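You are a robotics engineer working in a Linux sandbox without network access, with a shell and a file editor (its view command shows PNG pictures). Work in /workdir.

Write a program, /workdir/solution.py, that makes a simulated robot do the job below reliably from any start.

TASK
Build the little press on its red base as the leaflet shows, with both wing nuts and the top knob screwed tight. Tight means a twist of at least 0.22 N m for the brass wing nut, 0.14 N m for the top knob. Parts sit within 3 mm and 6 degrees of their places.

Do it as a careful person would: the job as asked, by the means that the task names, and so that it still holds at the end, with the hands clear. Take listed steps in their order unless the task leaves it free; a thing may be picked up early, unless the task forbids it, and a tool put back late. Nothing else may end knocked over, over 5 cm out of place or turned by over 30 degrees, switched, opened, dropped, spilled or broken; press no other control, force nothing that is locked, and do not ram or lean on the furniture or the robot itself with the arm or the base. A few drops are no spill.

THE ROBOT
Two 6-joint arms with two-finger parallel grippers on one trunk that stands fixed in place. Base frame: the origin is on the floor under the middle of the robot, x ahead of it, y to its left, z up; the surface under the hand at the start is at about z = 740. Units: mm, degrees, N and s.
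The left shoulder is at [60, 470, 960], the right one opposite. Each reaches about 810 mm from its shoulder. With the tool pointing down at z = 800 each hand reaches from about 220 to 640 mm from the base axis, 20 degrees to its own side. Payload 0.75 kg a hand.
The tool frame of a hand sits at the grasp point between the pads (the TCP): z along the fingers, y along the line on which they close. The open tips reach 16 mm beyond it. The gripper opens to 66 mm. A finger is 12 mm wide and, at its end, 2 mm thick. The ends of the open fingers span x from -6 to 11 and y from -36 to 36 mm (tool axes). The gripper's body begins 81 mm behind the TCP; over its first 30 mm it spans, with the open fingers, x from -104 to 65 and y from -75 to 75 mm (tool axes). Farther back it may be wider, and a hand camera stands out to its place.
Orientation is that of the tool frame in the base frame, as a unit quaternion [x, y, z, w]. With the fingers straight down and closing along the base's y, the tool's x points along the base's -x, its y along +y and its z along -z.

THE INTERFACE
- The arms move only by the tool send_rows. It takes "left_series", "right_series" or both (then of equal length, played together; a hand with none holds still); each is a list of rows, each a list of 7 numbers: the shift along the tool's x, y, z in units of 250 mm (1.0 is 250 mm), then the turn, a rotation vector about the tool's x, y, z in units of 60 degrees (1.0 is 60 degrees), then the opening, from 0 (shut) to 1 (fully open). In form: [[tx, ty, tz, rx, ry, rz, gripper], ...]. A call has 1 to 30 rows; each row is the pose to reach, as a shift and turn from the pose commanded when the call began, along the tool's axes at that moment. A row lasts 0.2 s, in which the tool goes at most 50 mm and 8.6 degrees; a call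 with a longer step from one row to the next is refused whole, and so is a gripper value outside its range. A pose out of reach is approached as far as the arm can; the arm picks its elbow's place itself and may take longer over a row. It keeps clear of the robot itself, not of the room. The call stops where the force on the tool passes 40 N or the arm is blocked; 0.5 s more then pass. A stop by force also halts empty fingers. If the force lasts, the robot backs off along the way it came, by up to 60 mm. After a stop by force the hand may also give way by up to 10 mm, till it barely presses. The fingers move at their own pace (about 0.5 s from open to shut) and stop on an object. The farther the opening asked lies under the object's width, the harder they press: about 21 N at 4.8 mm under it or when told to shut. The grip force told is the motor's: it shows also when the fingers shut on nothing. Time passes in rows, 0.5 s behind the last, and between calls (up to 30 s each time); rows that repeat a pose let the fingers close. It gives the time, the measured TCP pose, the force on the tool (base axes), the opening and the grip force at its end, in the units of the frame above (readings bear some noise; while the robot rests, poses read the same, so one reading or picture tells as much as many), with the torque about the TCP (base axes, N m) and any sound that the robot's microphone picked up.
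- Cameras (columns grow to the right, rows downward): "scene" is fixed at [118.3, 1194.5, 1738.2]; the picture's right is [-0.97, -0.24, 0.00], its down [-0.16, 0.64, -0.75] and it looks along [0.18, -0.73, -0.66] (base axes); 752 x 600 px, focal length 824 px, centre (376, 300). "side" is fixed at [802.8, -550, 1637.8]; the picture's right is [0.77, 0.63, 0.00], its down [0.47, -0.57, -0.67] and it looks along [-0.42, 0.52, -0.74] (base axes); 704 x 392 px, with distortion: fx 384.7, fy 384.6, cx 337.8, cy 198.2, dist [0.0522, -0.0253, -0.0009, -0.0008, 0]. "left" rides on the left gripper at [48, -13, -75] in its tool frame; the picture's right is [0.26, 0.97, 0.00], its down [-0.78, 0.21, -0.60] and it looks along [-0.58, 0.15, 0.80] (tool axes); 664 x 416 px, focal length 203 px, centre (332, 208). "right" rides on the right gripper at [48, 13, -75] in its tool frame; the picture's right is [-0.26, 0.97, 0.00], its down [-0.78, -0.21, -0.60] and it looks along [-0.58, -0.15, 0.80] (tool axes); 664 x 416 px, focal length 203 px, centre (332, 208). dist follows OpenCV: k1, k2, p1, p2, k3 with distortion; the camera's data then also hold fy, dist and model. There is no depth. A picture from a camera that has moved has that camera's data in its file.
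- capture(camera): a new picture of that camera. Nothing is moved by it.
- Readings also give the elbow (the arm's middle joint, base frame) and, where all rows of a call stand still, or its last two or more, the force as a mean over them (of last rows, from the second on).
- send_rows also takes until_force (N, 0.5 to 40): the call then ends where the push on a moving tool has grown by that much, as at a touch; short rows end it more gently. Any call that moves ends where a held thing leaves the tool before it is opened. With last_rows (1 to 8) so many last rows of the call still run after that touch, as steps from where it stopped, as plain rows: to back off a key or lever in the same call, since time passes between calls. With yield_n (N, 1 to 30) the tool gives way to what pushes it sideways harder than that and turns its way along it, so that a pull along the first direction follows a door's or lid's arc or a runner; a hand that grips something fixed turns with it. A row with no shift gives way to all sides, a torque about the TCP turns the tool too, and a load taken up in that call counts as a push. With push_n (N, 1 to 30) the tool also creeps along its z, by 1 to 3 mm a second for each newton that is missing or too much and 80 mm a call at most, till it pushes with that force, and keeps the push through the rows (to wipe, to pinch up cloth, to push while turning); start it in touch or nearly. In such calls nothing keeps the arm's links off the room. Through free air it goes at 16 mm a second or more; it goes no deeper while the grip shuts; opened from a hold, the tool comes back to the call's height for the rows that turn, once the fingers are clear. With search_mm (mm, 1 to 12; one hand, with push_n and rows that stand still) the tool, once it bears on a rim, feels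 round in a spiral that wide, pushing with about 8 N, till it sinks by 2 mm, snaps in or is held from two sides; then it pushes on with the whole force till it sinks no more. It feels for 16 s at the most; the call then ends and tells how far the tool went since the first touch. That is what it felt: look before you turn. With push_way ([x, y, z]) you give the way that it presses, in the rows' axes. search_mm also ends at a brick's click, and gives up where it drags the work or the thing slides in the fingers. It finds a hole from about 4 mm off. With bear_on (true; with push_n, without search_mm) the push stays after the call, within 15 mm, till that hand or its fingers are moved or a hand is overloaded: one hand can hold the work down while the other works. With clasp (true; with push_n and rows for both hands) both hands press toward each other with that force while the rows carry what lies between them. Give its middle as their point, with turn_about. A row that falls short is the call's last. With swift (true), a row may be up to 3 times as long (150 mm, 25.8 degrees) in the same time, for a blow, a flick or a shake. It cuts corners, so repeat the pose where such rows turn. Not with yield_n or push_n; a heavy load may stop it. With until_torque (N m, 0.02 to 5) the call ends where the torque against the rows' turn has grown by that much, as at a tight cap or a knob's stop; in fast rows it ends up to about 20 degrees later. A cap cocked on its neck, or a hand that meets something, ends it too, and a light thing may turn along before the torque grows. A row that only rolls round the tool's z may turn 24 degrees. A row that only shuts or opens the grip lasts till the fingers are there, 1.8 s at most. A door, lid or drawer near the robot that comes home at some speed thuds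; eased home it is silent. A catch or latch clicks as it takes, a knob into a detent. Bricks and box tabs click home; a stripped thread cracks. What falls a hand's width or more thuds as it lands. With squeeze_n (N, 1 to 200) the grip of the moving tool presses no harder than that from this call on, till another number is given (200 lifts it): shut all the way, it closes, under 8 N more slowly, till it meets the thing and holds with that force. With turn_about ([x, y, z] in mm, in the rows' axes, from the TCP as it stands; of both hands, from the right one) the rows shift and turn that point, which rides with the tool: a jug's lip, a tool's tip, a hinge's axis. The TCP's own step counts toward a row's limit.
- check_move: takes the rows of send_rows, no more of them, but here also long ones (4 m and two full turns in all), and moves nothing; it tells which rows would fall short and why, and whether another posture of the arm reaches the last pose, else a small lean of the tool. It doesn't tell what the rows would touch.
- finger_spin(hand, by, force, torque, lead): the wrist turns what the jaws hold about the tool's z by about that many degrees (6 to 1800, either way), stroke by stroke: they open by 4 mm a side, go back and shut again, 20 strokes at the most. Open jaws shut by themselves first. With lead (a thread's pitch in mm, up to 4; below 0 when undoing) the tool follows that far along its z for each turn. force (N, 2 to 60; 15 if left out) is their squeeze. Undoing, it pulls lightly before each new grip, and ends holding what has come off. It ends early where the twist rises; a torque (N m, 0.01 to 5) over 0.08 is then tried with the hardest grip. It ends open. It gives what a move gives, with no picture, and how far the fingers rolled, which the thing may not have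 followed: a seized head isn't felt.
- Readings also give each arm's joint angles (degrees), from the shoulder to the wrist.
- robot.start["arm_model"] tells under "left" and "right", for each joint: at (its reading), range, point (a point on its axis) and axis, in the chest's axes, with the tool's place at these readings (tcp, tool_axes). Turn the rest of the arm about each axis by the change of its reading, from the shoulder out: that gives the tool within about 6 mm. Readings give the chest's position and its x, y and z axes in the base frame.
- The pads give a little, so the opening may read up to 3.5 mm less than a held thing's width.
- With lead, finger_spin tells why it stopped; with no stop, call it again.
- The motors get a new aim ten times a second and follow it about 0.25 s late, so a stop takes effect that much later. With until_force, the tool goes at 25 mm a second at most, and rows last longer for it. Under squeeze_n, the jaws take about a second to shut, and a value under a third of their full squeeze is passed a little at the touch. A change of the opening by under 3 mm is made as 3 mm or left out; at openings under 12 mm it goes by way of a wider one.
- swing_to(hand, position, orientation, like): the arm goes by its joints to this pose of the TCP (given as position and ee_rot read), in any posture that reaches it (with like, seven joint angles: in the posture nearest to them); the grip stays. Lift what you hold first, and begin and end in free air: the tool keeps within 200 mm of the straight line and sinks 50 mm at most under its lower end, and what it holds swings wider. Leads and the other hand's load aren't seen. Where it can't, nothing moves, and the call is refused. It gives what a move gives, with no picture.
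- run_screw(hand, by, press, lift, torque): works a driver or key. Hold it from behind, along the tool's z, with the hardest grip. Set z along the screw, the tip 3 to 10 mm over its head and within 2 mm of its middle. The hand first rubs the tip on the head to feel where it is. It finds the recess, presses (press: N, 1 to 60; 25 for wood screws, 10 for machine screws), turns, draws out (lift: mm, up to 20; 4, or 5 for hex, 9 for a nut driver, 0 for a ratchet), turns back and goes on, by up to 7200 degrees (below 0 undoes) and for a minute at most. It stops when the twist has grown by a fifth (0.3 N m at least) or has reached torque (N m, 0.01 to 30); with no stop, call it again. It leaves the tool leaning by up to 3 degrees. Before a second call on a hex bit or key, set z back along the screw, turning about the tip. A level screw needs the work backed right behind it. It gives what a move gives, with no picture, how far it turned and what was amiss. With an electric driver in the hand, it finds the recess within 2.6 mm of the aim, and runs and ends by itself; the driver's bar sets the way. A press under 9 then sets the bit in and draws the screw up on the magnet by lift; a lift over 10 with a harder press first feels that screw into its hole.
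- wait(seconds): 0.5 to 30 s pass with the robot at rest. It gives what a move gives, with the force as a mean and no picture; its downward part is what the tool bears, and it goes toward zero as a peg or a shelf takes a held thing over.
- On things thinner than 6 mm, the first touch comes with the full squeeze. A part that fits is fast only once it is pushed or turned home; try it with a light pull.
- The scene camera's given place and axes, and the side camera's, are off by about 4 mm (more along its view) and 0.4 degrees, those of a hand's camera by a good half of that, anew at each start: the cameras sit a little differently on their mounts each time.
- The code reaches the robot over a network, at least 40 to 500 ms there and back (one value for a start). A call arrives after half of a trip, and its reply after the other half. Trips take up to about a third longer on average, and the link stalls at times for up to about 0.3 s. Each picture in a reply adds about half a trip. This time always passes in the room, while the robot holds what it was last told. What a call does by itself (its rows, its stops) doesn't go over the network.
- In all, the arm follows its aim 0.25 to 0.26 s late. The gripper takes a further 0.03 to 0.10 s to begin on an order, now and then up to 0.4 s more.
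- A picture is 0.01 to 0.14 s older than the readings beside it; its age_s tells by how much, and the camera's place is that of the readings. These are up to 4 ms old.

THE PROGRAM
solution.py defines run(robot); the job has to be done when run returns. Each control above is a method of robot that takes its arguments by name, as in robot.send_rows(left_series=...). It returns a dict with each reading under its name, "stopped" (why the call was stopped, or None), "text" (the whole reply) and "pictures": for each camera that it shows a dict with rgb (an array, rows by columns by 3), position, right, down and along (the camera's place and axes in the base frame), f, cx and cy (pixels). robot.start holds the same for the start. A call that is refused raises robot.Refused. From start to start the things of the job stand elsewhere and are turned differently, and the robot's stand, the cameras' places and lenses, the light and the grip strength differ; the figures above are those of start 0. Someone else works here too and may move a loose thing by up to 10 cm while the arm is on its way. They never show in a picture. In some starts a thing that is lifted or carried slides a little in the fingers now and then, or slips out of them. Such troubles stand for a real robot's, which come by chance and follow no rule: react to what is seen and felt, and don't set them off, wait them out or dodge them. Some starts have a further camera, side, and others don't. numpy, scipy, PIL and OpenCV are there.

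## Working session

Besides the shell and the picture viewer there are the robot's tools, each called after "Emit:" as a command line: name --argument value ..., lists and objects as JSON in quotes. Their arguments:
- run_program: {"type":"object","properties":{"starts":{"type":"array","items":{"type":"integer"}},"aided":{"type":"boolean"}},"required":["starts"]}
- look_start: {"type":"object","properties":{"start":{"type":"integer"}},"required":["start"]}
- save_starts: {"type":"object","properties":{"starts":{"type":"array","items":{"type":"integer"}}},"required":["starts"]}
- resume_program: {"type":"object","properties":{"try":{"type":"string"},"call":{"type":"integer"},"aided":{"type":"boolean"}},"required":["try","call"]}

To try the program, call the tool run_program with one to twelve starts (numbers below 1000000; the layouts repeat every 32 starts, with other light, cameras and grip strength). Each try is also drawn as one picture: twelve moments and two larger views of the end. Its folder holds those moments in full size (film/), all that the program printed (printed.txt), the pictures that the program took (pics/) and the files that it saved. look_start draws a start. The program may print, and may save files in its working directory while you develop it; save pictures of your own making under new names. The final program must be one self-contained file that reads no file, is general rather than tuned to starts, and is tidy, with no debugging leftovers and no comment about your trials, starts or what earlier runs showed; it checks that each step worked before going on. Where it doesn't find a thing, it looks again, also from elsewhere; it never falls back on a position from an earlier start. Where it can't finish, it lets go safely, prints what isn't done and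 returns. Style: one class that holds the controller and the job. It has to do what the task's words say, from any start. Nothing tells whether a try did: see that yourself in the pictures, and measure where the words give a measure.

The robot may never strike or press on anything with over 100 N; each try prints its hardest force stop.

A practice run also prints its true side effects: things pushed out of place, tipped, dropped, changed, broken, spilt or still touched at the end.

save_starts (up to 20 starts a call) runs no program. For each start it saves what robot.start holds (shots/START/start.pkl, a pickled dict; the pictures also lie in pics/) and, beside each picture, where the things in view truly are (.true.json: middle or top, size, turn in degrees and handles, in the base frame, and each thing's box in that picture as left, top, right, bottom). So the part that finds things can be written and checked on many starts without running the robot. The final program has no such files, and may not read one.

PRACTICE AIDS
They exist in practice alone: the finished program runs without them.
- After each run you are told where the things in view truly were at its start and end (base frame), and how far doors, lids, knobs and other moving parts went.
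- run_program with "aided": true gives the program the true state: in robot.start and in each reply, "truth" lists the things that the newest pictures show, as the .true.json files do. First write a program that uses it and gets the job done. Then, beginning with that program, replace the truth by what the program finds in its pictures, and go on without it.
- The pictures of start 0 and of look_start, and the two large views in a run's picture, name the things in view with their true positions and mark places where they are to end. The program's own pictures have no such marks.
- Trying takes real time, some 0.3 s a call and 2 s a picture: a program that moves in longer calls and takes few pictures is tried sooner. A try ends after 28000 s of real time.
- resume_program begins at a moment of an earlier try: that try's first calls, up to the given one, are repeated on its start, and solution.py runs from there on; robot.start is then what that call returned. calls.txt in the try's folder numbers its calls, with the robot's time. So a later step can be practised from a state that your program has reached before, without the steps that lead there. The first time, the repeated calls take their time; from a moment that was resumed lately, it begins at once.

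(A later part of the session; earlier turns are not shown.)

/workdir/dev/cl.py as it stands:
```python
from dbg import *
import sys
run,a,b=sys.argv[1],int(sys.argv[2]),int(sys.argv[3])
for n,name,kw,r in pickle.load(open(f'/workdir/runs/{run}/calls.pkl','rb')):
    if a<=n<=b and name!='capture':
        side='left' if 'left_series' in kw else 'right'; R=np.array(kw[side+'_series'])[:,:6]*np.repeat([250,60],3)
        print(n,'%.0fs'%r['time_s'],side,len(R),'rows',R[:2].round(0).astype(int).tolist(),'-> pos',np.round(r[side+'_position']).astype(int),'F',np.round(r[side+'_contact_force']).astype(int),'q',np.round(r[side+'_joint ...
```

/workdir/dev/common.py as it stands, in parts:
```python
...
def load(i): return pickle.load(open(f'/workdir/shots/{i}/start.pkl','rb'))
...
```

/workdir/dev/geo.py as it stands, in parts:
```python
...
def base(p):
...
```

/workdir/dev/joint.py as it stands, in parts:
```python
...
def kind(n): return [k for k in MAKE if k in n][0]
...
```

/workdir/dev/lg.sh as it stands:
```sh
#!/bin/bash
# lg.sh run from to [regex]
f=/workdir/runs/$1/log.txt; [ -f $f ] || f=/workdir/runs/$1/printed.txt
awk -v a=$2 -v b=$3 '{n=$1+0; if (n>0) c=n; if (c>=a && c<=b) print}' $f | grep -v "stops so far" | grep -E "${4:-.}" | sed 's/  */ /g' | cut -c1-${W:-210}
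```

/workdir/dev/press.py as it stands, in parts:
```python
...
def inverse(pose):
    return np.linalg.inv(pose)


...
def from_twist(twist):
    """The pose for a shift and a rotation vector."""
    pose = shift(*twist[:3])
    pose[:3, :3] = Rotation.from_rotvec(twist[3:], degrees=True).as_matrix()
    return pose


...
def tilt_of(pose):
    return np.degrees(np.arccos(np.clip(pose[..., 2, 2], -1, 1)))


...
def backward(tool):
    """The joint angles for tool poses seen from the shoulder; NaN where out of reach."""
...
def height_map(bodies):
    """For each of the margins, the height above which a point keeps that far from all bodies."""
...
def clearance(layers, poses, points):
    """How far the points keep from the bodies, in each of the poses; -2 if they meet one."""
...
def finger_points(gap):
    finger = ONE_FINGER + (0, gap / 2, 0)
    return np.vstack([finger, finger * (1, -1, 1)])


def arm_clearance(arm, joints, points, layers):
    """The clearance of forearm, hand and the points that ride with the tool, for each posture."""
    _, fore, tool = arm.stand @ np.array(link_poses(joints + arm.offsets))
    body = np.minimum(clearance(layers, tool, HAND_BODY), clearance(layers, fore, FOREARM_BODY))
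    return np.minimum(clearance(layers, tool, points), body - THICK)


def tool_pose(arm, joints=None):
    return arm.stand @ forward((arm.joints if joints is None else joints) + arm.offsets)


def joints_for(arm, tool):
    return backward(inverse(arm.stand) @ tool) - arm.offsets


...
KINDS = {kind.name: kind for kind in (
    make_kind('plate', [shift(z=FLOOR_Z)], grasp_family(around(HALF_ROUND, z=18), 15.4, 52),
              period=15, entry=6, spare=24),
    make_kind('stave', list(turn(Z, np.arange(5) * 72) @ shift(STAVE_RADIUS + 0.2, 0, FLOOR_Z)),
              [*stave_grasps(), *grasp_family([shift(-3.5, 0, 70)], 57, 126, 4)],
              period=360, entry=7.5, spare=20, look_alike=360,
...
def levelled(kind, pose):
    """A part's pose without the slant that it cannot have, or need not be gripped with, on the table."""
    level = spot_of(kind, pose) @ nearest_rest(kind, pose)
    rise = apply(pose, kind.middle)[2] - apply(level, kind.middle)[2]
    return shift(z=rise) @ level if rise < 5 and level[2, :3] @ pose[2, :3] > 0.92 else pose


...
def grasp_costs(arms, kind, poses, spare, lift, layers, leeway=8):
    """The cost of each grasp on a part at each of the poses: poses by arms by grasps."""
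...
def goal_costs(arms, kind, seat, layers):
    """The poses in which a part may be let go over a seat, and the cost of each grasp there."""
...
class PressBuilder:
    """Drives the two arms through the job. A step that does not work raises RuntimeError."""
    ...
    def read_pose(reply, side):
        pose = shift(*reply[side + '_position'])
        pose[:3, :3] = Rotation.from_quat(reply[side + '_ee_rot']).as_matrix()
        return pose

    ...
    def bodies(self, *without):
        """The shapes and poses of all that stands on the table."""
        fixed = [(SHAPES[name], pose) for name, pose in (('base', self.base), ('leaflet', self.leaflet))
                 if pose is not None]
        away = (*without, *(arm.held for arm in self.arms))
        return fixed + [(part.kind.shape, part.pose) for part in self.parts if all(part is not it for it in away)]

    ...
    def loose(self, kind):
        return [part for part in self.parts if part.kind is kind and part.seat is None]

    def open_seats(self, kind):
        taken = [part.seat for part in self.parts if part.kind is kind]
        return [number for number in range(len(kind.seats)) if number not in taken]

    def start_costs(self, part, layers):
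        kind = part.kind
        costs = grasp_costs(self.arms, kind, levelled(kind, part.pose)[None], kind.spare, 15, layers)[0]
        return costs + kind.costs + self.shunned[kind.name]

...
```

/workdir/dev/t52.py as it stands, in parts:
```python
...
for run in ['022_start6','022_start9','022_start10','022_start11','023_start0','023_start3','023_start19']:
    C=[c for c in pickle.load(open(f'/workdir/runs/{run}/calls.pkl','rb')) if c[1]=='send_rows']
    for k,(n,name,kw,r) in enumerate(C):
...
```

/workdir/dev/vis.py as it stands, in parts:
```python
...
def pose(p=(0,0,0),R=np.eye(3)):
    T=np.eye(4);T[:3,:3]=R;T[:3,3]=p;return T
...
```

```bash
cd /workdir/dev; W=250 ./lg.sh 024_start12 168 410
```

```text
168 298s base error [-0.3 0.9 0.5 0. -0. -0. ]
168 298s seat stave True q0.53 w114 [ 0.8 -0.6 0.8 -0.1 0.2 -0.8] true [422 129 794] y144 t0 z[754 834]
168 298s ADVANCE stave
168 298s > pick_up stave left cost 0.7 seat 3 lean 9 10 w8 [314.5 551.7 740.0 y-107 t0] -> [413.3 75.6 754.0 y-144 t0] cpu 0
170 302s fit stave q0.53 w139 [317.5 554.9 740.4 y-106 t0] moved [-4. 1.9 0.4 0.2 0.2 0.3] true [322 551 780] y-107 t0 z[740 820]
170 302s lies [317.5 554.9 740.4 y-106 t0]
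172 304s fit stave q0.52 w136 [317.6 554.8 740.4 y-106 t0] moved [ 0.1 0.1 0. -0.1 -0.2 -0. ] true [322 551 780] y-107 t0 z[740 820]
175 307s settle S(-0.2 0.1 8.1) (-0.3 0.4 3.3|6) (0.0 -0.4 1.1|6) [-0.2 0.3 -0.1] elbow 141
176 308s gap 0 -> 8.0 force 33.4
178 309s fit stave q0.47 w114 [314.7 552.3 758.4 y-106 t0] moved [-0.1 -0.5 1. 0.1 0. 0.1] true [319 549 797] y-107 t0 z[757 837]
178 309s in hand [ 0.4 0. -1.3 0. 0.1 -0.1]
178 309s < pick_up True
178 309s > fit_in 
181 318s fit stave q0.24 w114 [409.9 71.5 786.7 y-144 t1] moved [ 0.4 -1.3 0.4 -0.7 -0.3 -0. ] true [410 79 833] y-142 t29 z[783 884]
181 318s in hand [ 0.4 0. -1.3 0. 0.1 -0.1]
181 318s base error [ 0.3 0.4 0.4 0.1 -0. -0.1]
183 320s fit stave q0.22 w103 [415.8 80.7 770.2 y-144 t1] moved [ 0.1 -1.3 0.4 -0.9 -0.1 0. ] true [415 87 817] y-142 t30 z[766 867]
183 320s in hand [ 0.4 0. -1.3 0. 0.1 -0.1]
183 320s base error [ 1.4 1.5 -0.1 0. 0. -0. ]
187 323s settle (0.0 1.3 2.2|5) (0.1 1.6 1.1|4) (0.4 1.1 0.1|4) (-0.0 -0.9 0.1|4) [ 0.5 -0.4 -0.1] elbow 73
191 326s lower (0.4 -1.5 12.2|5) (-0.2 -0.2 9.1|5) (-0.7 -0.3 7.9|7) (0.2 -1.0 8.0|11) [ 0.7 -0.1 -0.1]
192 330s wiggle sank 2.6
194 332s lower (3.8 1.7 5.3|6) (3.8 1.3 5.2|10) [ 0.9 -0.1 -0.1]
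195 336s wiggle sank 0.3
196 337s lower (3.9 -0.6 4.9|10) [ 1.1 -0. -0.3]
198 338s fit stave q0.21 w114 [419.7 74.5 774.5 y-144 t1] moved [-0.1 0.7 0.4 0. 0.1 0. ] true [419 84 821] y-143 t28 z[771 871]
198 338s in hand [ 0.4 0. -1.3 0. 0.1 -0.1]
198 338s base error [ 0.8 0.1 0.8 0.1 -0. -0. ]
200 340s fit stave q0.21 w114 [415.4 75.8 774.3 y-144 t0] moved [ 0.1 0.9 0.4 0.1 -0. 0. ] true [414 84 821] y-143 t29 z[770 871]
200 340s in hand [ 0.4 0. -1.3 0. 0.1 -0.1]
200 340s base error [ 0.5 0.6 0.2 0.1 0. -0. ]
205 344s settle (-0.4 2.1 0.5|4) (-0.7 2.5 -1.7|3) (-0.1 -1.3 -2.4|2) (-0.2 -1.2 -2.6|1) (-0.0 -1.0 -2.7|1) [ 0.4 0. -0.3] elbow 74
210 348s lower (0.4 1.0 10.2|2) (1.3 0.4 9.6|4) (1.1 0.9 7.2|5) (1.1 1.0 7.0|6) (1.8 0.7 6.4|9) [0.2 0.3 0. ]
211 352s wiggle sank 1.6
212 353s lower (4.1 0.7 4.8|9) [0.5 0.4 0.3]
213 357s wiggle sank -0.0
214 358s lower (5.6 -1.2 4.8|10) [ 1. 0.4 -0.2]
216 358s fit stave q0.20 w112 [420.7 73.6 773.1 y-144 t1] moved [-0.2 0.4 0.2 0.3 0.2 -0. ] true [419 82 819] y-143 t28 z[769 870]
216 358s in hand [ 0.4 0. -1.3 0. 0.1 -0.1]
216 358s base error [ 0.7 0.4 0.4 0. -0. -0. ]
218 361s fit stave q0.22 w114 [414.0 76.2 771.7 y-144 t0] moved [-0. 0.6 0.1 0.3 0. -0. ] true [413 84 818] y-143 t29 z[768 869]
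218 361s in hand [ 0.4 0. -1.3 0. 0.1 -0.1]
218 361s base error [ 0.1 0.6 -0.6 0. 0. -0. ]
221 364s settle (0.2 2.3 2.0|4) (-0.9 1.0 0.3|4) (0.6 -0.3 -1.2|4) [ 0.2 0.1 -0.1] elbow 74
225 367s lower (1.4 -1.3 12.3|5) (0.3 0.2 8.7|3) (0.3 0.2 8.7|6) (0.4 0.0 8.6|9) [ 0.4 0.1 -0.3]
226 371s wiggle sank 0.1
227 372s lower (1.0 -1.4 8.5|10) [0.7 0. 0. ]
228 376s wiggle sank 0.1
229 377s lower (3.0 -4.4 8.5|11) [1.1 0.6 0.3]
231 378s fit stave q0.24 w112 [416.9 70.0 773.7 y-144 t1] moved [-0.3 -0.1 -0.2 0.1 0.2 0. ] true [416 78 821] y-143 t27 z[771 871]
231 378s in hand [ 0.4 0. -1.3 0. 0.1 -0.1]
231 378s base error [ 1.1 0.3 0.5 0. 0. -0. ]
233 380s fit stave q0.23 w114 [416.7 74.8 772.3 y-144 t1] moved [-0. 0.9 0.5 0.2 0. -0. ] true [415 83 819] y-143 t28 z[768 869]
233 380s in hand [ 0.4 0. -1.3 0. 0.1 -0.1]
233 380s base error [ 0.4 0.4 -0.4 0. 0. -0. ]
238 384s settle (-0.5 1.0 1.4|3) (-0.8 1.5 -0.0|3) (-1.1 1.7 -1.8|2) (-0.4 1.2 -1.8|3) (0.5 0.3 -1.6|3) [-0.3 0. 0.3] elbow 73
245 390s lower (1.7 -1.1 11.9|4) (0.6 -2.1 10.3|4) (0.3 -1.1 8.1|4) (2.2 1.2 6.3|6) (2.9 0.6 6.0|6) (2.9 0.7 5.8|6) (3.4 0.1 5.5|11) [ 0.7 -0.1 0. ]
246 394s wiggle sank 0.3
247 394s lower (4.1 -0.4 5.1|13) [ 0.9 0. -0.1]
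248 398s wiggle sank 0.2
249 399s lower (4.2 -0.9 5.0|15) [ 1.1 -0. 0.1]
251 400s fit stave q0.22 w111 [420.8 73.1 772.1 y-144 t2] moved [-0.3 0.9 -0.3 0.7 0.3 0. ] true [420 82 819] y-143 t27 z[769 869]
251 400s in hand [ 0.4 0. -1.3 0. 0.1 -0.1]
251 400s base error [ 0.7 0.2 0.4 0.1 0. -0.1]
253 402s fit stave q0.24 w115 [413.3 75.9 773.0 y-144 t0] moved [ 0. 0.7 -0.2 0.2 -0. -0. ] true [413 84 820] y-143 t28 z[770 870]
253 402s in hand [ 0.4 0. -1.3 0. 0.1 -0.1]
253 402s base error [ 0.4 0.5 -0. 0. 0. -0.1]
259 408s settle (-0.8 0.2 2.3|5) (-1.2 0.8 -0.7|4) (-1.3 1.1 -0.9|3) (1.7 -0.0 -0.9|4) (1.9 -0.2 -1.1|3) (0.3 -0.7 -1.5|1) [0. 0.1 0.2] elbow 74
267 414s lower (-0.5 -0.6 10.9|2) (-0.8 -0.1 9.3|4) (1.2 -0.6 7.4|7) (1.5 -0.7 7.4|9) (3.3 1.0 5.9|6) (3.5 1.0 5.4|9) (5.4 0.9 5.0|9) (5.5 0.9 4.9|13) [ 0.4 0.4 -0.2]
268 418s wiggle sank 0.3
269 418s lower (5.6 -0.3 4.7|14) [1. 0.1 0.1]
270 422s wiggle sank 0.2
271 423s lower (5.1 -0.8 4.5|14) [ 1.1 -0. 0. ]
273 424s fit stave q0.22 w113 [419.7 74.8 774.1 y-144 t1] moved [-0.5 0.8 -0.2 0.5 0.4 0. ] true [419 83 822] y-143 t27 z[772 872]
273 424s in hand [ 0.4 0. -1.3 0. 0.1 -0.1]
273 424s base error [ 0.7 0.4 0.8 0.1 -0. -0. ]
275 426s fit stave q0.24 w111 [415.9 71.8 773.6 y-144 t1] moved [-0. 1.2 -0.2 0.8 0. 0. ] true [415 80 821] y-143 t27 z[771 871]
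275 426s in hand [ 0.4 0. -1.3 0. 0.1 -0.1]
275 426s base error [ 0.6 0.2 -0.2 0. 0. -0. ]
276 428s settle (-0.3 -0.1 3.1|4) [-0.1 0.1 0.2] elbow 73
283 433s lower (-1.2 0.7 13.6|3) (-0.1 2.1 9.3|4) (0.3 2.4 7.4|4) (4.2 1.5 5.3|5) (4.2 1.6 5.3|5) (4.8 1.5 4.9|8) (5.0 1.3 4.9|11) [ 0.7 0.3 -0.1]
284 437s wiggle sank 0.4
285 438s lower (6.1 -1.2 4.6|10) [ 1.4 0.3 -0.2]
286 442s wiggle sank 0.1
287 442s lower (6.2 -1.7 4.5|13) [ 1.6 0.2 -0.3]
289 444s fit stave q0.20 w113 [421.1 69.3 774.4 y-144 t2] moved [-0.2 1. 0.2 0.5 0.2 -0. ] true [420 79 821] y-143 t26 z[771 871]
289 444s in hand [ 0.4 0. -1.3 0. 0.1 -0.1]
289 444s base error [ 0.9 0.2 0.9 0.1 -0. -0. ]
291 446s fit stave q0.21 w108 [417.3 78.2 771.8 y-144 t1] moved [-0.4 0.7 -0.1 0.3 0.3 0. ] true [416 85 819] y-143 t28 z[769 869]
291 446s in hand [ 0.4 0. -1.3 0. 0.1 -0.1]
291 446s base error [ 0.4 0.6 -0.2 0.1 0. -0. ]
294 449s settle (-0.0 2.4 1.6|3) (-1.3 0.7 0.6|4) (-0.1 -0.7 -0.6|2) [0.3 0. 0.1] elbow 74
300 453s lower (0.9 -1.6 13.1|4) (-0.5 -0.6 9.7|4) (-0.0 0.4 7.0|4) (0.5 1.3 5.9|6) (2.4 1.4 4.9|8) (3.3 0.9 4.6|10) [ 0.4 0.3 -0.2]
301 457s wiggle sank 0.1
302 458s lower (4.3 -1.2 4.6|11) [0.9 0.4 0.1]
303 462s wiggle sank 0.1
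304 463s lower (4.8 -2.1 4.5|9) [1.1 0.6 0.1]
305 464s !! fit_in it does not go in
305 464s > withdraw 
306 465s > put_aside 
308 470s fit stave q0.22 w117 [384.3 273.9 765.5 y-144 t0] moved [ 0. 0.3 -0.1 -0.1 -0. -0. ] true [384 281 812] y-143 t27 z[762 862]
308 470s in hand [ 0.4 0. -1.3 0. 0.1 -0.1]
312 474s lower (-0.3 2.2 3.4|4) (-0.2 -0.6 2.0|9) (0.4 -1.1 2.0|17) [ 0.6 0.1 -0.2]
314 476s gap 28 -> 28.5 force 0.1
317 481s > take_stock 
337 518s SURVEY 0 [319, 321, 323, 325, 328, 330, 332, 334, 336, 337]
337 518s stock cpu 13 12 parts; leaflet [681.6 223.6 742.1 y-4 t1]
337 518s new stave [420.7 211.6 748.2 y-36 t91] true [395 183 750] y-51 t90 z[739 760]
337 518s ADVANCE stave
337 518s > pick_up stave left cost 10.7 seat None lean 19 19 w8 [526.2 51.2 739.8 y99 t0] -> [552.8 235.9 740.0 y144 t0] cpu 0
339 536s fit stave q0.45 w159 [526.7 49.9 739.6 y99 t0] moved [-1.4 -0.3 -0.2 0.1 -0.2 -0.2] true [532 43 780] y99 t0 z[740 820]
339 536s lies [526.7 49.9 739.6 y99 t0]
341 538s fit stave q0.41 w165 [527.3 48.7 739.5 y99 t0] moved [-1.3 -0.4 -0.2 0.1 0.1 0. ] true [532 43 780] y99 t0 z[740 820]
345 543s settle S(0.2 -0.5 7.6) (0.1 -0.1 4.3|3) (0.9 -0.9 4.0|5) (0.1 -0.5 -0.2|2) [-0. -0.2 -0. ] elbow 26
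346 544s gap 0 -> 8.0 force 32.8
348 546s fit stave q0.52 w129 [529.8 47.4 760.9 y99 t0] moved [ 0.4 0.3 0.4 0. -0.2 0.1] true [534 41 801] y99 t0 z[761 841]
348 546s in hand [-0.1 0. -1.1 -0.1 -0.1 0. ]
348 546s < pick_up True
348 546s > relay 
350 553s fit stave q0.58 w134 [551.0 237.1 761.9 y144 t0] moved [-0. 0.4 -0.1 0.3 -0.1 0.2] true [559 231 801] y145 t0 z[761 841]
350 553s in hand [ 0. -0. -0.9 -0.1 0.2 -0.2]
354 557s lower (-0.4 0.6 2.4|4) (-0.8 1.1 0.7|7) (1.5 0.3 0.4|8) [0.1 0.3 0.3]
356 559s gap 28 -> 28.0 force 0.1
358 560s fit stave q0.56 w170 [552.3 236.3 740.4 y144 t0] moved [ 0.7 -0. 0.4 0.4 0.1 -0.1] true [560 230 780] y144 t0 z[740 820]
358 560s lies [552.3 236.3 740.4 y144 t0]
358 560s ADVANCE stave
358 560s > pick_up stave left cost 2.1 seat 3 lean 0 0 w8 [552.3 236.3 740.4 y144 t0] -> [413.3 75.6 754.0 y-144 t0] cpu 0
360 567s fit stave q0.56 w103 [553.6 235.1 740.4 y144 t0] moved [-1.9 0.2 0. -0.1 -0.1 0.1] true [560 230 780] y144 t0 z[740 820]
360 567s lies [553.6 235.1 740.4 y144 t0]
362 570s fit stave q0.59 w105 [553.8 235.0 740.5 y144 t0] moved [-0.1 -0. 0. -0. 0. 0.1] true [560 230 780] y144 t0 z[740 820]
365 572s settle S(-0.2 0.9 6.2) (-0.3 0.7 2.3|5) (0.3 0.8 1.0|4) [-0.1 0. 0. ] elbow 51
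366 574s gap 0 -> 8.0 force 33.6
368 574s fit stave q0.54 w53 [554.5 234.9 759.1 y144 t1] moved [-0.2 -1.3 -0.2 -0.7 -0. -0. ] true [561 230 799] y144 t0 z[759 839]
368 574s in hand [ 0.1 -0. -1.2 0.1 0.3 0. ]
368 574s < pick_up True
368 574s > fit_in 
370 581s fit stave q0.60 w50 [411.9 76.2 786.2 y-144 t0] moved [-0. -0.8 -0.1 -0.4 -0.1 0.1] true [419 72 827] y-143 t1 z[787 867]
370 581s in hand [ 0.4 0. -1.3 0.4 0.7 -0.1]
370 581s base error [ 0.5 -0. 0.3 -0. 0. 0. ]
372 582s fit stave q0.58 w45 [413.3 74.8 771.9 y-144 t0] moved [ 0.3 -0.1 -0.2 -0.2 -0.2 0.1] true [421 71 813] y-144 t1 z[772 853]
372 582s in hand [ 0.3 -0. -1.1 0.7 0.8 -0.1]
372 582s base error [ 1. 0.2 -0.3 -0. 0. 0.1]
376 586s settle (-1.6 0.3 1.1|3) (-0.3 0.8 0.3|4) (-0.6 1.0 -0.1|4) (0.2 0.6 -2.5|3) [-0.2 -0. 0.2] elbow 68
381 590s lower (0.2 0.7 9.8|3) (0.4 0.4 8.4|3) (0.5 0.2 6.2|3) (-0.3 -0.5 4.4|5) (-0.3 -0.6 4.3|9) [-0.2 -0. -0.1]
382 594s wiggle sank 4.7
384 596s lower (-0.9 0.3 -0.4|6) (0.3 -0.8 -0.4|12) [0.1 0.2 0.2]
386 598s gap 24 -> 24.0 force 0.0
388 598s base error [0.7 0.6 0.6 0. 0. 0. ]
388 598s seat stave True q0.53 w85 [-1.3 0.1 0.8 -0.2 0. 0.3] true [421 72 794] y-144 t0 z[754 834]
388 598s ADVANCE stave
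388 598s > withdraw 
390 604s > take_stock 
410 641s SURVEY 0 [392, 394, 396, 398, 401, 403, 405, 407, 409, 410]
410 641s stock cpu 6 12 parts; leaflet [681.1 228.7 740.0 y-4 t0]
410 641s ADVANCE stave
410 641s > withdraw 
410 641s > take_stock 
```

```bash
cd /workdir/dev; cat src/40_room.py; cat t17.py | head -60; ls ../runs/024_start12/ck
```

```text
# ------------------------------------------------------------------ room to move

MAP_CORNER, MAP_CELL, MAP_SIZE = np.array([100, -900]), 2, (450, 900)
MARGINS = np.array([0, 2, 4, 6, 8, 10, 12, 14, 16, 18, 22, 26, 32])
THICK = 10
ROBOT_STAND = [box(0, 175, -680, 680, 0, 835), rod(95, 0, 1000, x=60, y=470), rod(95, 0, 1000, x=60, y=-470)]


def height_map(bodies):
    """For each of the margins, the height above which a point keeps that far from all bodies."""
    heights = np.full(MAP_SIZE, TABLE_Z - 7, np.float32)
    pieces = ROBOT_STAND + [apply(pose, piece) for shape, pose in bodies for piece in shape.pieces]
    for corners in sorted(pieces, key=lambda corners: corners[:, 2].max()):
        cells = ((corners[:, :2] - MAP_CORNER) / MAP_CELL)[:, ::-1]
        cv2.fillConvexPoly(heights, cv2.convexHull((cells * 16).round().astype(np.int32)),
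                           float(corners[:, 2].max()), shift=4)
    heights, layers = heights.round().astype(np.int16), []
    for step in range(MARGINS[-1] // MAP_CELL + 1):
        if step * MAP_CELL in MARGINS:
            layers.append(heights.ravel() + step * MAP_CELL)
        element = cv2.MORPH_RECT if step % 5 in (1, 3) else cv2.MORPH_CROSS
        heights = cv2.dilate(heights, cv2.getStructuringElement(element, (3, 3)))
    return np.array(layers)


def clearance(layers, poses, points):
    """How far the points keep from the bodies, in each of the poses; -2 if they meet one."""
    rows = (shift(*MAP_CELL / 2 - MAP_CORNER) @ poses)[:, :3] / [[MAP_CELL], [MAP_CELL], [1]]
    places = rows.reshape(-1, 4).astype(np.float32) @ np.insert(points, 3, 1, 1).T.astype(np.float32)
    x, y, z = places.astype(np.int32).reshape(len(poses), 3, -1).transpose(1, 0, 2)
    cells = x * MAP_SIZE[1] + y
    near = z < layers[-1].take(cells, mode='clip')
    clear = np.full(cells.shape, len(MARGINS), np.int8)
    clear[near] = (z[near] >= layers.take(cells[near], 1, mode='clip')).sum(0, dtype=np.int8)
    return np.r_[-2, MARGINS][clear.min(1)]


def thinned(points, step):
    return points[np.unique((points / step).round(), axis=0, return_index=True)[1]]


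def thick_points(*bounds):
    """Points whose balls of radius THICK cover the surface of a box."""
    bounds = np.reshape(bounds, (3, 2)) + (THICK, -THICK)
    axes = [np.linspace(low, high, int(np.ceil((high - low) / (1.5 * THICK))) + 1) for low, high in bounds]
    points = np.stack(np.meshgrid(*axes), -1).reshape(-1, 3)
    return points[(points[:, :, None] == bounds).any((1, 2))]


ONE_FINGER = make_shape(finger_pieces(0)[:2], 5).points
ONE_FINGER = np.vstack([thinned(ONE_FINGER, 6), box(-1.25, 8.5, 0, 1.6, 16, 16)[::2]])
HAND_BODY = np.vstack([thick_points(-48, 23, -79, 79, -105, -72), thick_points(13, 69, -30, 30, -99, -64),
                       thick_points(-114, -38, -26, 26, -138, -88), thick_points(-40, 36, -36, 36, -235, -110)])
FOREARM_BODY = thick_points(22, 42, -42, 42, 50, 340)


def finger_points(gap):
    finger = ONE_FINGER + (0, gap / 2, 0)
    return np.vstack([finger, finger * (1, -1, 1)])


def arm_clearance(arm, joints, points, layers):
    """The clearance of forearm, hand and the points that ride with the tool, for each posture."""
    _, fore, tool = arm.stand @ np.array(link_poses(joints + arm.offsets))
    body = np.minimum(clearance(layers, tool, HAND_BODY), clearance(layers, fore, FOREARM_BODY))
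    return np.minimum(clearance(layers, tool, points), body - THICK)


def tool_pose(arm, joints=None):
    return arm.stand @ forward((arm.joints if joints is None else joints) + arm.offsets)


def joints_for(arm, tool):
    return backward(inverse(arm.stand) @ tool) - arm.offsets


def straight(arm, start, goal):
    """The postures along a straight line between two tool poses."""
    way, spin = goal[:3, 3] - start[:3, 3], to_twist(inverse(start) @ goal)[3:]
    count = int(max(np.linalg.norm(way) / 25, np.linalg.norm(spin) / 7)) + 1
    poses = [shift(*way * k) @ start @ from_twist(np.r_[0, 0, 0, spin * k]) for k in np.arange(1, count + 1) / count]
    path = joints_for(arm, np.array(poses))
    if room_in_joints(path).min() < -14:
        raise RuntimeError('out of reach')
    return path


def find_path(arm, goal, points, layers):
    """Postures that lead from where the arm is to the goal posture through free air, or None."""
    def near(joints):
        tool = tool_pose(arm, joints)
        inward = (arm.shoulder[:3, 3] - tool[:3, 3]) * (1, 1, 0)
        inward /= np.linalg.norm(inward)
        tools = [shift(*inward * back + (0, 0, up)) @ tool for up in (25, 60, 110, 170) for back in (0, 50, 130)]
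        drawn_in = [(joints[0], *posture, joints[5]) for posture in ((-20, 105, 0, 90), (-5, 85, 0, 65))]
        postures = np.vstack([joints_for(arm, np.array(tools)), drawn_in])
        return [joints, *postures[room_in_joints(postures) > -7]]

    def length(a, b):
        return np.linalg.norm((a - b) * (9, 9, 7, 4, 4, 1.5))

    @cache
    def cost(a, b):
        span = length(nodes[a], nodes[b])
        postures = np.linspace(nodes[a], nodes[b], int(span / 12) + 2)[1:]
        clear = arm_clearance(arm, postures, points, layers)
        tools = tool_pose(arm, postures)
        aside = np.min([np.linalg.norm(tools[:, :2, 3] - end[:2, 3], axis=1) for end in ends], 0)
        low = np.maximum(TABLE_Z + 100 - apply(tools, points)[..., 2].min(1), 0) * (aside > 60)
        awkward = np.square(22 - clear) / 8 + low / 15 + 1e3 * (clear < 0)
        if arm.held:
            awkward += np.square(np.maximum(min(map(tilt_of, ends)) - tilt_of(tools), 0) / 12)
            awkward += np.maximum(tools[:, 2, 3] - TABLE_Z - 220, 0) / 60
        return span + 60 * (span > 0) + span * awkward.mean()

    ends = tool_pose(arm), tool_pose(arm, goal)
    nodes = near(arm.joints)
    middle = len(nodes)
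    nodes += near(goal)
    routes = [(0, a, b, middle) for a in range(middle) for b in range(middle, len(nodes))]
    best, least = None, np.inf
    for span, route in sorted((sum(length(nodes[a], nodes[b]) for a, b in pairwise(route)), route) for route in routes):
        if span >= least:
            break
        total = 0
        for a, b in pairwise(route):
            total += cost(a, b) if total < least else 0
        if total < least:
            best, least = route, total
    return [nodes[b] for a, b in pairwise(best) if a != b] if least < 4e4 else None


import os
os.environ['OMP_NUM_THREADS']='1'; os.environ['OPENBLAS_NUM_THREADS']='1'
from dbg import *
import sys
cv2.setNumThreads(1)
B=pickle.load(open('/workdir/dev/bases.pkl','rb')); L=pickle.load(open('/workdir/dev/leaflets.pkl','rb'))
def world(i):
    d=PressBuilder.__new__(PressBuilder)
    def arm(side,s):
        sh=shift(60,470*s,960); m=np.array([s,1,1,s,1,s]); return SimpleNamespace(side=side,shoulder=sh,stand=sh,offsets=np.zeros(6),held=None,gap=66.,opening=1.,mirror=m,joints=PARKED*m)
    d.arms=[arm('left',1),arm('right',-1)]; d.base=shift(*B[i][:2,3],TABLE_Z); d.leaflet=L[i] if i!=14 else d.base@shift(260)
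    d.parts=[SimpleNamespace(kind=KINDS[NAMES[t['name']]],pose=true_pose(t),seat=None,done=False) for t in truth(i) if NAMES.get(t['name']) in KINDS]
    for p in d.parts: p.pose=spot_of(p.kind,p.pose)@nearest_rest(p.kind,p.pose)
    d.shunned={name:np.zeros((2,len(k.grasps))) for name,k in KINDS.items()}; d.fine=[]
    return d
def play(d,stop=None):
    out=[]
    for _ in range(30):
        if not d.undone(): break
        kind=d.undone()[0]
        if kind.name==stop: break
        if not d.loose(kind): out.append(kind.name+' unseen'); d.parts+=[SimpleNamespace(kind=kind,pose=d.base@kind.seats[k],seat=k,done=True) for k in d.open_seats(kind)]; continue
        try: p=d.plan_ahead(kind) or d.plan_fitting(kind)
        except RuntimeError as e: out.append('%s FAIL %s'%(kind.name,[q.pose[:2,3].round() for q in d.loose(kind)])); break
        lean=lambda T:round(180-tilt_of(T@p.grasp)); n=p.part.kind.name
        out.append('%s%s%s %s %.1f(%d,%d)'%(n,'' if p.seat is not None else '~','*' if p.width>50 or (n in('beam','nut') and p.width<16) else '',p.arm.side[0],p.cost,lean(p.part.pose),lean(p.target)))
        p.part.pose=p.rest
        if p.seat is not None:
            p.part.pose=shift(z=-kind.drop)@p.rest; p.part.seat=p.seat; p.part.done=True
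            if kind.pitch:
                try: r=d.driver_pose(p.part,p.part.pose[:3,3]+(0,0,15),56 if n=='nut' else 40); out[-1]+='D%s%d'%(r[1].side[0],r[0])
                except RuntimeError: out[-1]+='DFAIL'
    return out
if __name__=='__main__':
    for i in map(int,sys.argv[1:]):
        d=world(i); t0=time.time(); out=play(d); print(i,d.base[:2,3],'%.0fs'%(time.time()-t0),'; '.join(out),flush=True)
107.pkl
139.pkl
168.pkl
337.pkl
358.pkl
388.pkl
410.pkl
430.pkl
450.pkl
470.pkl
49.pkl
74.pkl
```

```bash
cd /workdir/dev; sed -n 60,144p src/20_shapes.py; python cl.py 024_start12 177 181 | cut -c1-200
```

```text
        sharp=(planes[faces[:, 0], :3] * planes[faces[:, 1], :3]).sum(1) < .88)


FLOOR_Z = 14.0
POST_Y = 88.0
STAVE_RADIUS = 50.0


def base_pieces():
    red = arc(69.5, 74.9, FLOOR_Z, 26.2, -172.5, 172.5, 16)
    for slot in range(0, 360, 72):
        red += arc(40.7, 44.7, FLOOR_Z, 19.3, slot - 26.2, slot + 26.2, 6)
        red += arc(55.4, 60.5, FLOOR_Z, 21.5, slot - 26.2, slot + 26.2, 6)
    steel = []
    for side in (-1, 1):
        red += [box(-15.7, 15.7, side * 65, side * 120.2, 0, 10),
                box(-97.5, -68.5, side * 9.2, side * 12.5, FLOOR_Z, 22.2)]
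        steel += [rod(7, 10, 123.7, 16, y=side * POST_Y),
                  lathe([(3.3, 123.7), (3.3, 153), (1.8, 155)], 16, y=side * POST_Y)]
    return ([(piece, RED, SHADE) for piece in red] + [(piece, STEEL) for piece in steel]
            + [(rod(72.4, 0, FLOOR_Z, 32), SHADE), (box(-97.5, -68.5, -12.5, 12.5, 10, FLOOR_Z), SHADE)])


def plate_pieces():
    radii = [ring + side for ring in (31, 26, 21, 16, 11) for side in (0.8, -0.8)]
    holes = [(rod(radius, 2, 3.02 + 0.02 * k, 24), STEEL if k % 2 else HOLE) for k, radius in enumerate(radii)]
    return holes + [(rod(40, 0, 3, 40), STEEL), (rod(4, 3, 13, 16), STEEL), (rod(7.7, 13, 27), STEEL)]


def stave_pieces():
    slats = [(apply(turn(Z, angle), box(45.8, 54, -8.6, 8.6, 0, 80)), WOOD) for angle in (-22.6, 0, 22.6)]
    bands = arc(53.7, 56, 15.5, 24.6, -31.3, 31.3, 6) + arc(53.7, 58.2, 47, 57.8, -31.4, 31.4, 6)
    return [(corners - (STAVE_RADIUS, 0, 0), paint) for corners, paint in slats + [(band, BLACK) for band in bands]]


def beam_pieces():
    holes = [(rod(4, 70.5, 71.55, 16, x=x), BLACK) for x in (-POST_Y, POST_Y)]
    return holes + [(rod(43.3, 0, 11.5, 32), WOOD), (box(-105, 105, -16, 16, 50.3, 71.5), WOOD),
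                    (rod(14.8, 11.5, 17.6), BLACK), (rod(6.5, 17.6, 92.5, 16), STEEL),
                    (apply(turn(Z, 30), rod(13, 71.5, 75, 6)), BRASS), (rod(9.3, 92.5, 96), STEEL),
                    (box(-4.9, 4.9, -4.9, 4.9, 96, 106), STEEL), (lathe([(3, 106), (3, 113), (1.8, 115)], 12), STEEL)]


def wheel_pieces():
    pieces = ring([(37, 0), (37, 11.8), (42.9, 11.8), (45, 9.8), (45, 2), (42.9, 0)], 0, 360, 24)
    for quarter in turn(Z, np.arange(4) * 90):
        pieces += [apply(quarter, box(5.5, 11.7, -11.7, 11.7, 0, 11.8)),
                   apply(quarter @ shift(z=6) @ turn(Y, 90), rod(3.5, 11.7, 38, 12))]
    return [(piece, RED) for piece in pieces]


def nut_pieces():
    wing = [(6.3, 1.75), (17.1, 6.5), (20.5, 12.1), (20.5, 18.6), (17, 22.4), (13.1, 22.1), (9, 15)]
    return [(rod(8.8, 0, 11), BRASS)] + [
        (np.array([[side * x, y, z] for x, z in wing for y in (-1.8, 1.8)]), BRASS) for side in (-1, 1)]


def leaflet_pieces():
    slant = turn(Z, -90) @ turn(X, 60)
    return [(apply(slant, box(-210, 210, low, high, -1, 0)), PAPER) for low, high in pairwise(np.linspace(0, 297, 13))]


def finger_pieces(gap):
    root = [(18.7, y, -34.9) for y in (7.1, 24.6)]
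    wedge = ([(x, y, 16.2) for x in (-1.25, 8.5) for y in (0, 1.6)] + root
             + [(-26.1, y, -52.6) for y in (7, 23)] + [(x, y, -57.5) for x in (-22.7, 20.5) for y in (7.2, 24)])
    knuckle = root + [(17.8 + 9.9 * np.cos(a), y, -49.3 + 9.9 * np.sin(a))
                      for a in np.radians(np.arange(-90, 60, 20)) for y in (7.1, 26)]
    pieces = np.array(wedge), np.array(knuckle), box(-18.5, 20.5, 7.7, 23.7, -80, -57)
    return [((piece + (0, gap / 2, 0)) * (1, side, 1), FINGER) for side in (1, -1) for piece in pieces]


SHAPES = {
    'base': make_shape(base_pieces(), 2.5),
    'leaflet': make_shape(leaflet_pieces(), 10),
    'plate': make_shape(plate_pieces(), 1.5),
    'stave': make_shape(stave_pieces()),
    'hoop': make_shape([(piece, STEEL) for piece in arc(56.5, 59.7, 0, 16, 0, 360, 40)], 3),
    'beam': make_shape(beam_pieces()),
    'nut': make_shape(nut_pieces(), 1.0),
    'wheel': make_shape(wheel_pieces()),
    'knob': make_shape([(rod(13.4, 10.8, 22.2, 24), BLACK), (rod(7, 0, 10.8, 16), BRASS)], 1.0),
}


177 309s left 1 rows [[-7, 4, -24, -1, -1, 0]] -> pos [320 542 835] F [-1  0 -9] q [-19  -1   0 141   7  35 -45] 
179 316s left 30 rows [[-1, 1, -7, 0, 0, 0], [-3, 2, -20, 0, 0, 0]] -> pos [412  87 968] F [ 2 -2  4] q [48 28  0 69 -3 75 -6] 
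180 318s left 6 rows [[-3, -1, 26, 0, 0, 0], [-5, -3, 52, 0, 0, 1]] -> pos [419  64 866] F [ 2 -4  6] q [49 37  0 72 -2 62 -6] 
```

```bash
cd /workdir/dev; cat > ck.py <<'E'
from dbg import *
import pickle
def load_ck(run,n):
    st=pickle.load(open(f'/workdir/runs/{run}/ck/{n}.pkl','rb')); d=PressBuilder.__new__(PressBuilder); d.__dict__.update(st)
    for p in d.parts: p.kind=KINDS[p.kind]
    return d
def calls(run): return {c[0]:c for c in pickle.load(open(f'/workdir/runs/{run}/calls.pkl','rb'))}
def flight(run,ckn,n,side):
    """true-ish joints along the rows of call n"""
    d=load_ck(run,ckn); C=calls(run); arm=d.arms[side=='right']
    prev=max(k for k in C if k<n and C[k][1]!='capture')
    T0=PressBuilder.read_pose(C[prev][3],side)
    rows=np.array(C[n][2][side+'_series'])[:,:6]*np.repeat([250,60],3)
    return d,arm,np.array([backward(inverse(arm.shoulder)@T0@from_twist(r)) for r in rows])
E
cat > t50.py <<'E'
from ck import *
d,arm,Q=flight('024_start12',168,179,'left')
Q=np.vstack([Q,flight('024_start12',168,180,'left')[2]])
v=pickle.load(open('/workdir/runs/024_start12/views/0178.pkl','rb')); grip=v['grip']
part=min(d.parts,key=lambda p:np.linalg.norm(p.pose[:2,3]-(314,551)))
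layers=height_map(d.bodies(part))
for p in d.parts: print(p.kind.name,p.pose[:3,3].round())
for q in Q:
    T=tool_pose(arm,q); print((T@grip)[:3,3].round(),round(tilt_of(T@grip)),clearance(layers,(T@grip)[None],KINDS['stave'].points),q.round())
E
python t50.py
```

```text
wheel [ 368. -411.  740.]
hoop [ 381. -194.  740.]
beam [ 643. -237.  739.]
stave [469.  57. 754.]
stave [526.  51. 740.]
stave [413. 135. 754.]
stave [315. 552. 740.]
stave [504. 105. 754.]
nut [605.  53. 749.]
nut [ 388. -299.  753.]
knob [356.  -4. 740.]
plate [454. 105. 754.]
[316. 552. 764.] 0 [26] [ 19.  -2. 140.  -7.  36.  44.]
[317. 551. 778.] 0 [32] [ 19.  -4. 139.  -6.  40.  43.]
[317. 551. 798.] 1 [32] [ 19.  -8. 137.  -6.  44.  42.]
[315. 551. 811.] 1 [32] [ 19. -10. 136.  -5.  47.  41.]
[315. 551. 818.] 0 [32] [ 19. -11. 136.  -5.  49.  41.]
[322. 547. 821.] 1 [32] [ 17. -10. 135.  -5.  50.  40.]
[336. 536. 827.] 1 [32] [ 15.  -9. 132.  -4.  51.  39.]
[355. 520. 837.] 1 [32] [ 11.  -7. 128.  -4.  53.  37.]
[373. 501. 846.] 1 [32] [  7.  -5. 124.  -4.  55.  35.]
[388. 480. 854.] 1 [32] [  3.  -3. 120.  -3.  57.  33.]
[402. 458. 863.] 1 [32] [ -1.  -2. 116.  -3.  59.  31.]
[414. 435. 871.] 1 [32] [ -5.   0. 112.  -3.  61.  29.]
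[423. 411. 879.] 1 [32] [ -8.   2. 108.  -2.  63.  27.]
[431. 386. 887.] 1 [32] [-12.   3. 105.  -2.  65.  25.]
[436. 360. 895.] 1 [32] [-15.   5. 101.  -2.  66.  23.]
[439. 334. 902.] 1 [32] [-19.   7.  97.  -2.  68.  22.]
[440. 308. 910.] 1 [32] [-22.   8.  94.  -1.  70.  20.]
[439. 281. 917.] 1 [32] [-26.  10.  90.  -1.  72.  18.]
[436. 255. 923.] 1 [32] [-29.  11.  87.  -1.  74.  16.]
[431. 229. 930.] 1 [32] [-32.  13.  84.  -0.  75.  14.]
[424. 203. 936.] 1 [32] [-36.  14.  80.  -0.  77.  13.]
[415. 178. 942.] 1 [32] [-39.  16.  77.   0.  79.  11.]
[404. 154. 948.] 1 [32] [-42.  17.  74.   1.  80.   9.]
[392. 130. 954.] 1 [32] [-45.  18.  70.   1.  82.   8.]
[382. 115. 958.] 1 [32] [-47.  19.  68.   1.  83.   6.]
[377. 108. 960.] 1 [32] [-48.  20.  67.   1.  84.   6.]
[380. 105. 952.] 1 [32] [-48.  21.  67.   1.  83.   6.]
[384.  99. 936.] 1 [32] [-48.  22.  68.   1.  80.   6.]
[390.  92. 911.] 1 [32] [-49.  25.  69.   1.  77.   6.]
[394.  85. 886.] 1 [32] [-49.  27.  70.   1.  74.   6.]
[407.  86. 861.] 0 [26] [-48.  30.  70.   3.  71.   6.]
[410.  82. 836.] 0 [2] [-48.  32.  71.   3.  68.   6.]
[413.  79. 810.] 0 [0] [-49.  34.  72.   3.  65.   6.]
[414.  78. 793.] 0 [2] [-49.  36.  73.   3.  63.   6.]
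[415.  77. 784.] 0 [2] [-49.  37.  73.   3.  62.   6.]
[415.  77. 784.] 0 [2] [-49.  37.  73.   3.  62.   6.]
```

```bash
cd /workdir/dev; cat > t51.py <<'E'
from ck import *
d=load_ck('024_start12',410)
kind=KINDS['stave']; part=d.loose(kind)[0]; print(part.pose.round(2))
layers=height_map(d.bodies(part))
c=d.start_costs(part,layers); print('start',c.min(), np.isfinite(c).sum())
c=grasp_costs(d.arms,kind,levelled(kind,part.pose)[None],kind.spare,15,height_map([]))[0]
for a in range(2):
  for g in np.flatnonzero(np.isfinite(c[a])): 
    T=levelled(kind,part.pose)@kind.grasps[g]; j=joints_for(d.arms[a],T)
    print(a,g,kind.widths[g],round(180-tilt_of(T)),c[a,g].round(1),'clear',arm_clearance(d.arms[a],j[None],finger_points(66),layers), clearance(layers,T[None],finger_points(66)))
press_=d.bodies(part)
for n in d.open_seats(kind): print(n, goal_costs(d.arms,kind,d.base@kind.seats[n],layers)[1].min())
E
python t51.py; python show.py 024_start12 392-410 cols=3 >/dev/null 2>&1; ls ../runs/024_start12/*.png
```

```text
[[  0.03   0.61  -0.79 420.71]
 [ -0.02  -0.79  -0.61 211.62]
 [ -1.     0.03  -0.01 748.18]
 [  0.     0.     0.     1.  ]]
start inf 0
0 90 57 36 2.0 clear [-10] [-2]
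0 91 57 26 1.3 clear [-8] [-2]
0 92 57 17 0.8 clear [-8] [-2]
0 93 57 7 0.4 clear [-2] [-2]
0 94 57 3 0.3 clear [-2] [-2]
0 95 57 12 0.4 clear [-2] [-2]
0 96 57 22 0.7 clear [-2] [-2]
0 97 57 32 1.2 clear [-2] [-2]
0 98 57 42 2.0 clear [-2] [-2]
0 134 57 51 3.6 clear [-2] [-2]
0 135 57 42 2.5 clear [-2] [-2]
0 136 57 32 1.7 clear [-2] [-2]
0 137 57 22 1.0 clear [-2] [-2]
0 138 57 12 0.5 clear [-2] [-2]
0 139 57 3 0.3 clear [-2] [-2]
0 140 57 7 0.2 clear [-6] [-2]
0 141 57 17 0.4 clear [-10] [-2]
0 142 57 26 0.9 clear [-12] [-2]
0 143 57 36 1.5 clear [-12] [-2]
1 98 57 42 6.7 clear [-2] [-2]
1 134 57 51 6.1 clear [-2] [-2]
1 0.00014141527133598955
../runs/024_start12/film.png
```

```bash
cd /workdir/dev; grep -n "beam" ../runs/024_start14/log.txt | cut -c1-220 | head -20; W=200 ./lg.sh 024_start14 0 130 "SURVEY|new|stock|BASE|errors" | head -40; cat ../runs/024_start14/printed.txt | head
```

```text
204:335 608s  ADVANCE beam
211:398 748s  ADVANCE beam
218:458 881s  ADVANCE beam
225:518 1010s  ADVANCE beam
232:578 1137s  ADVANCE beam
239:638 1267s  ADVANCE beam
247:698 1397s  END undone ['beam', 'nut', 'wheel', 'knob']
27 98s > take_stock 
48 145s SURVEY 0 [30, 32, 34, 36, 39, 41, 43, 45, 47, 48]
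68 215s SURVEY 1 [50, 52, 54, 56, 59, 61, 63, 65, 67, 68]
88 257s SURVEY 2 [70, 72, 74, 76, 79, 81, 83, 85, 87, 88]
88 257s stock cpu 52 11 parts; leaflet [807.4 17.1 745.8 y5 t1]
88 257s new wheel [581.0 -323.5 739.3 y-26 t0] true [ 581 -320 746] y65 t0 z[740 752]
88 257s new hoop [397.0 -281.4 740.4 y-1 t0] true [ 390 -281 748] y163 t0 z[740 756]
88 257s new stave [380.2 357.1 739.6 y-11 t0] true [370 359 780] y-11 t0 z[740 820]
88 257s new stave [481.4 265.5 740.0 y-78 t0] true [473 270 780] y-78 t0 z[740 820]
88 257s new stave [475.0 200.7 739.9 y-75 t0] true [468 203 780] y-75 t0 z[740 820]
88 257s new stave [427.7 472.9 739.8 y-160 t0] true [425 475 780] y-160 t0 z[740 820]
88 257s new stave [644.2 128.2 739.9 y-29 t0] true [636 129 780] y-29 t0 z[740 820]
88 257s new nut [462.3 121.4 748.1 y-89 t91] true [443 122 749] y-90 t90 z[740 758]
88 257s new nut [398.2 8.0 748.8 y-87 t89] true [380 7 749] y-88 t90 z[740 758]
88 257s new knob [407.0 -79.4 740.1 y-0 t0] true [401 -79 751] y55 t0 z[740 762]
88 257s new plate [694.6 270.3 740.1 y0 t0] true [688 270 753] y-48 t0 z[740 767]
88 257s BASE [516. 0.]
88 257s left errors [ 0.1 -0.5 0.4 0.1 0.8 1. 8.5 -1.5 -1.8 0. 0.1 0. -0.2 -0.1 0. ]
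88 257s right errors [-0.6 0.3 0.1 0.2 -0.2 0.6 3. 3.5 -0.9 0.1 -0.2 -0. 0.1 0.1 0. ]
beam: it is nowhere to be seen
beam: it is nowhere to be seen
beam: it is nowhere to be seen
beam: it is nowhere to be seen
beam: it is nowhere to be seen
beam: it is nowhere to be seen
Not done: beam, nut, wheel, knob
```

```bash
cd /workdir/dev; grep -n "ADVANCE\|!!\|> pick_up\|put_aside\|STOPPED" ../runs/024_start16/log.txt | cut -c1-200 | tail -42
```

```text
29:49 141s  ADVANCE plate
30:49 141s  > pick_up plate left cost 1.4 seat 0 lean 20 20 w15 [624.1 176.8 739.9 y1 t0] -> [505.3 46.3 754.0 y-30 t0] cpu 1
51:78 207s  ADVANCE stave
52:78 207s  > pick_up stave left cost 6.1 seat 0 lean 30 30 w8 [645.6 493.1 739.5 y122 t0] -> [555.5 46.3 754.0 y0 t0] cpu 0
73:114 254s  ADVANCE stave
74:114 254s  > pick_up stave left cost 3.2 seat 4 lean 30 30 w8 [473.7 494.8 740.0 y-97 t0] -> [520.8 -1.4 754.0 y-72 t0] cpu 0
95:145 295s  ADVANCE stave
96:145 295s  > pick_up stave left cost 3.0 seat 1 lean 30 30 w8 [697.6 319.9 739.9 y30 t0] -> [520.8 94.1 754.0 y72 t0] cpu 0
117:174 331s  ADVANCE stave
118:174 331s  > pick_up stave left cost 1.6 seat 2 lean 10 10 w8 [364.9 395.4 740.0 y-34 t0] -> [464.7 75.8 754.0 y144 t0] cpu 0
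139:202 369s  ADVANCE stave
140:202 369s  > pick_up stave left cost 0.7 seat 3 lean 10 10 w8 [340.8 155.4 740.1 y-103 t0] -> [464.7 16.8 754.0 y-144 t0] cpu 0
161:230 404s  ADVANCE hoop
162:230 404s  > pick_up hoop right cost 14.5 seat 0 lean 31 31 w3 [431.5 -187.8 740.0 y-2 t0] -> [505.3 46.3 831.0 y60 t0] cpu 0
172:243 427s   STOPPED stopped in row 9 (right hand): the held thing left the tool; the commanded pose is now the measured one
173:243 427s   !! fit_in it slipped out of the fingers
180:266 472s  ADVANCE hoop
181:266 472s  > pick_up hoop left cost 14.0 seat 0 lean 21 21 w3 [426.3 -88.4 740.1 y0 t0] -> [505.3 46.3 831.0 y40 t0] cpu 0
203:309 525s  ADVANCE beam
204:309 525s  > pick_up beam right cost 20.9 seat None lean 52 52 w15 [768.6 -273.7 739.9 y-7 t0] -> [465.3 -263.7 740.0 y90 t0] cpu 1
210:321 547s   STOPPED stopped in row 2 (right hand): the force on the tool passed its limit at 40 N (the readings are from after the
215:324 551s   STOPPED stopped in row 2 (right hand): the force on the tool passed its limit at 40 N (the readings are from after the
216:325 553s   STOPPED stopped in row 6 (right hand): the force on the tool passed its limit at 40 N (the readings are from after the
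217:325 553s   !! relay the arm was stopped on its way
219:326 555s   STOPPED stopped in row 6 (right hand): the force on the tool passed its limit at 40 N (the readings are from after the
220:327 557s   STOPPED stopped in row 7 (right hand): the force on the tool passed its limit at 40 N (the readings are from after the
221:327 557s   > put_aside 
222:328 559s    STOPPED stopped in row 6 (right hand): the force on the tool passed its limit at 40 N (the readings are from after the
223:329 561s    STOPPED stopped in row 10 (right hand): the force on the tool passed its limit at 40 N (the readings are from after th
224:330 564s    STOPPED stopped in row 9 (right hand): the force on the tool passed its limit at 40 N (the readings are from after the
225:331 566s    STOPPED stopped in row 10 (right hand): the force on the tool passed its limit at 40 N (the readings are from after th
226:332 568s    STOPPED stopped in row 6 (right hand): the force on the tool passed its limit at 40 N (the readings are from after the
236:409 721s  ADVANCE beam
244:469 862s  ADVANCE beam
252:529 1022s  ADVANCE beam
259:589 1183s  ADVANCE beam
```

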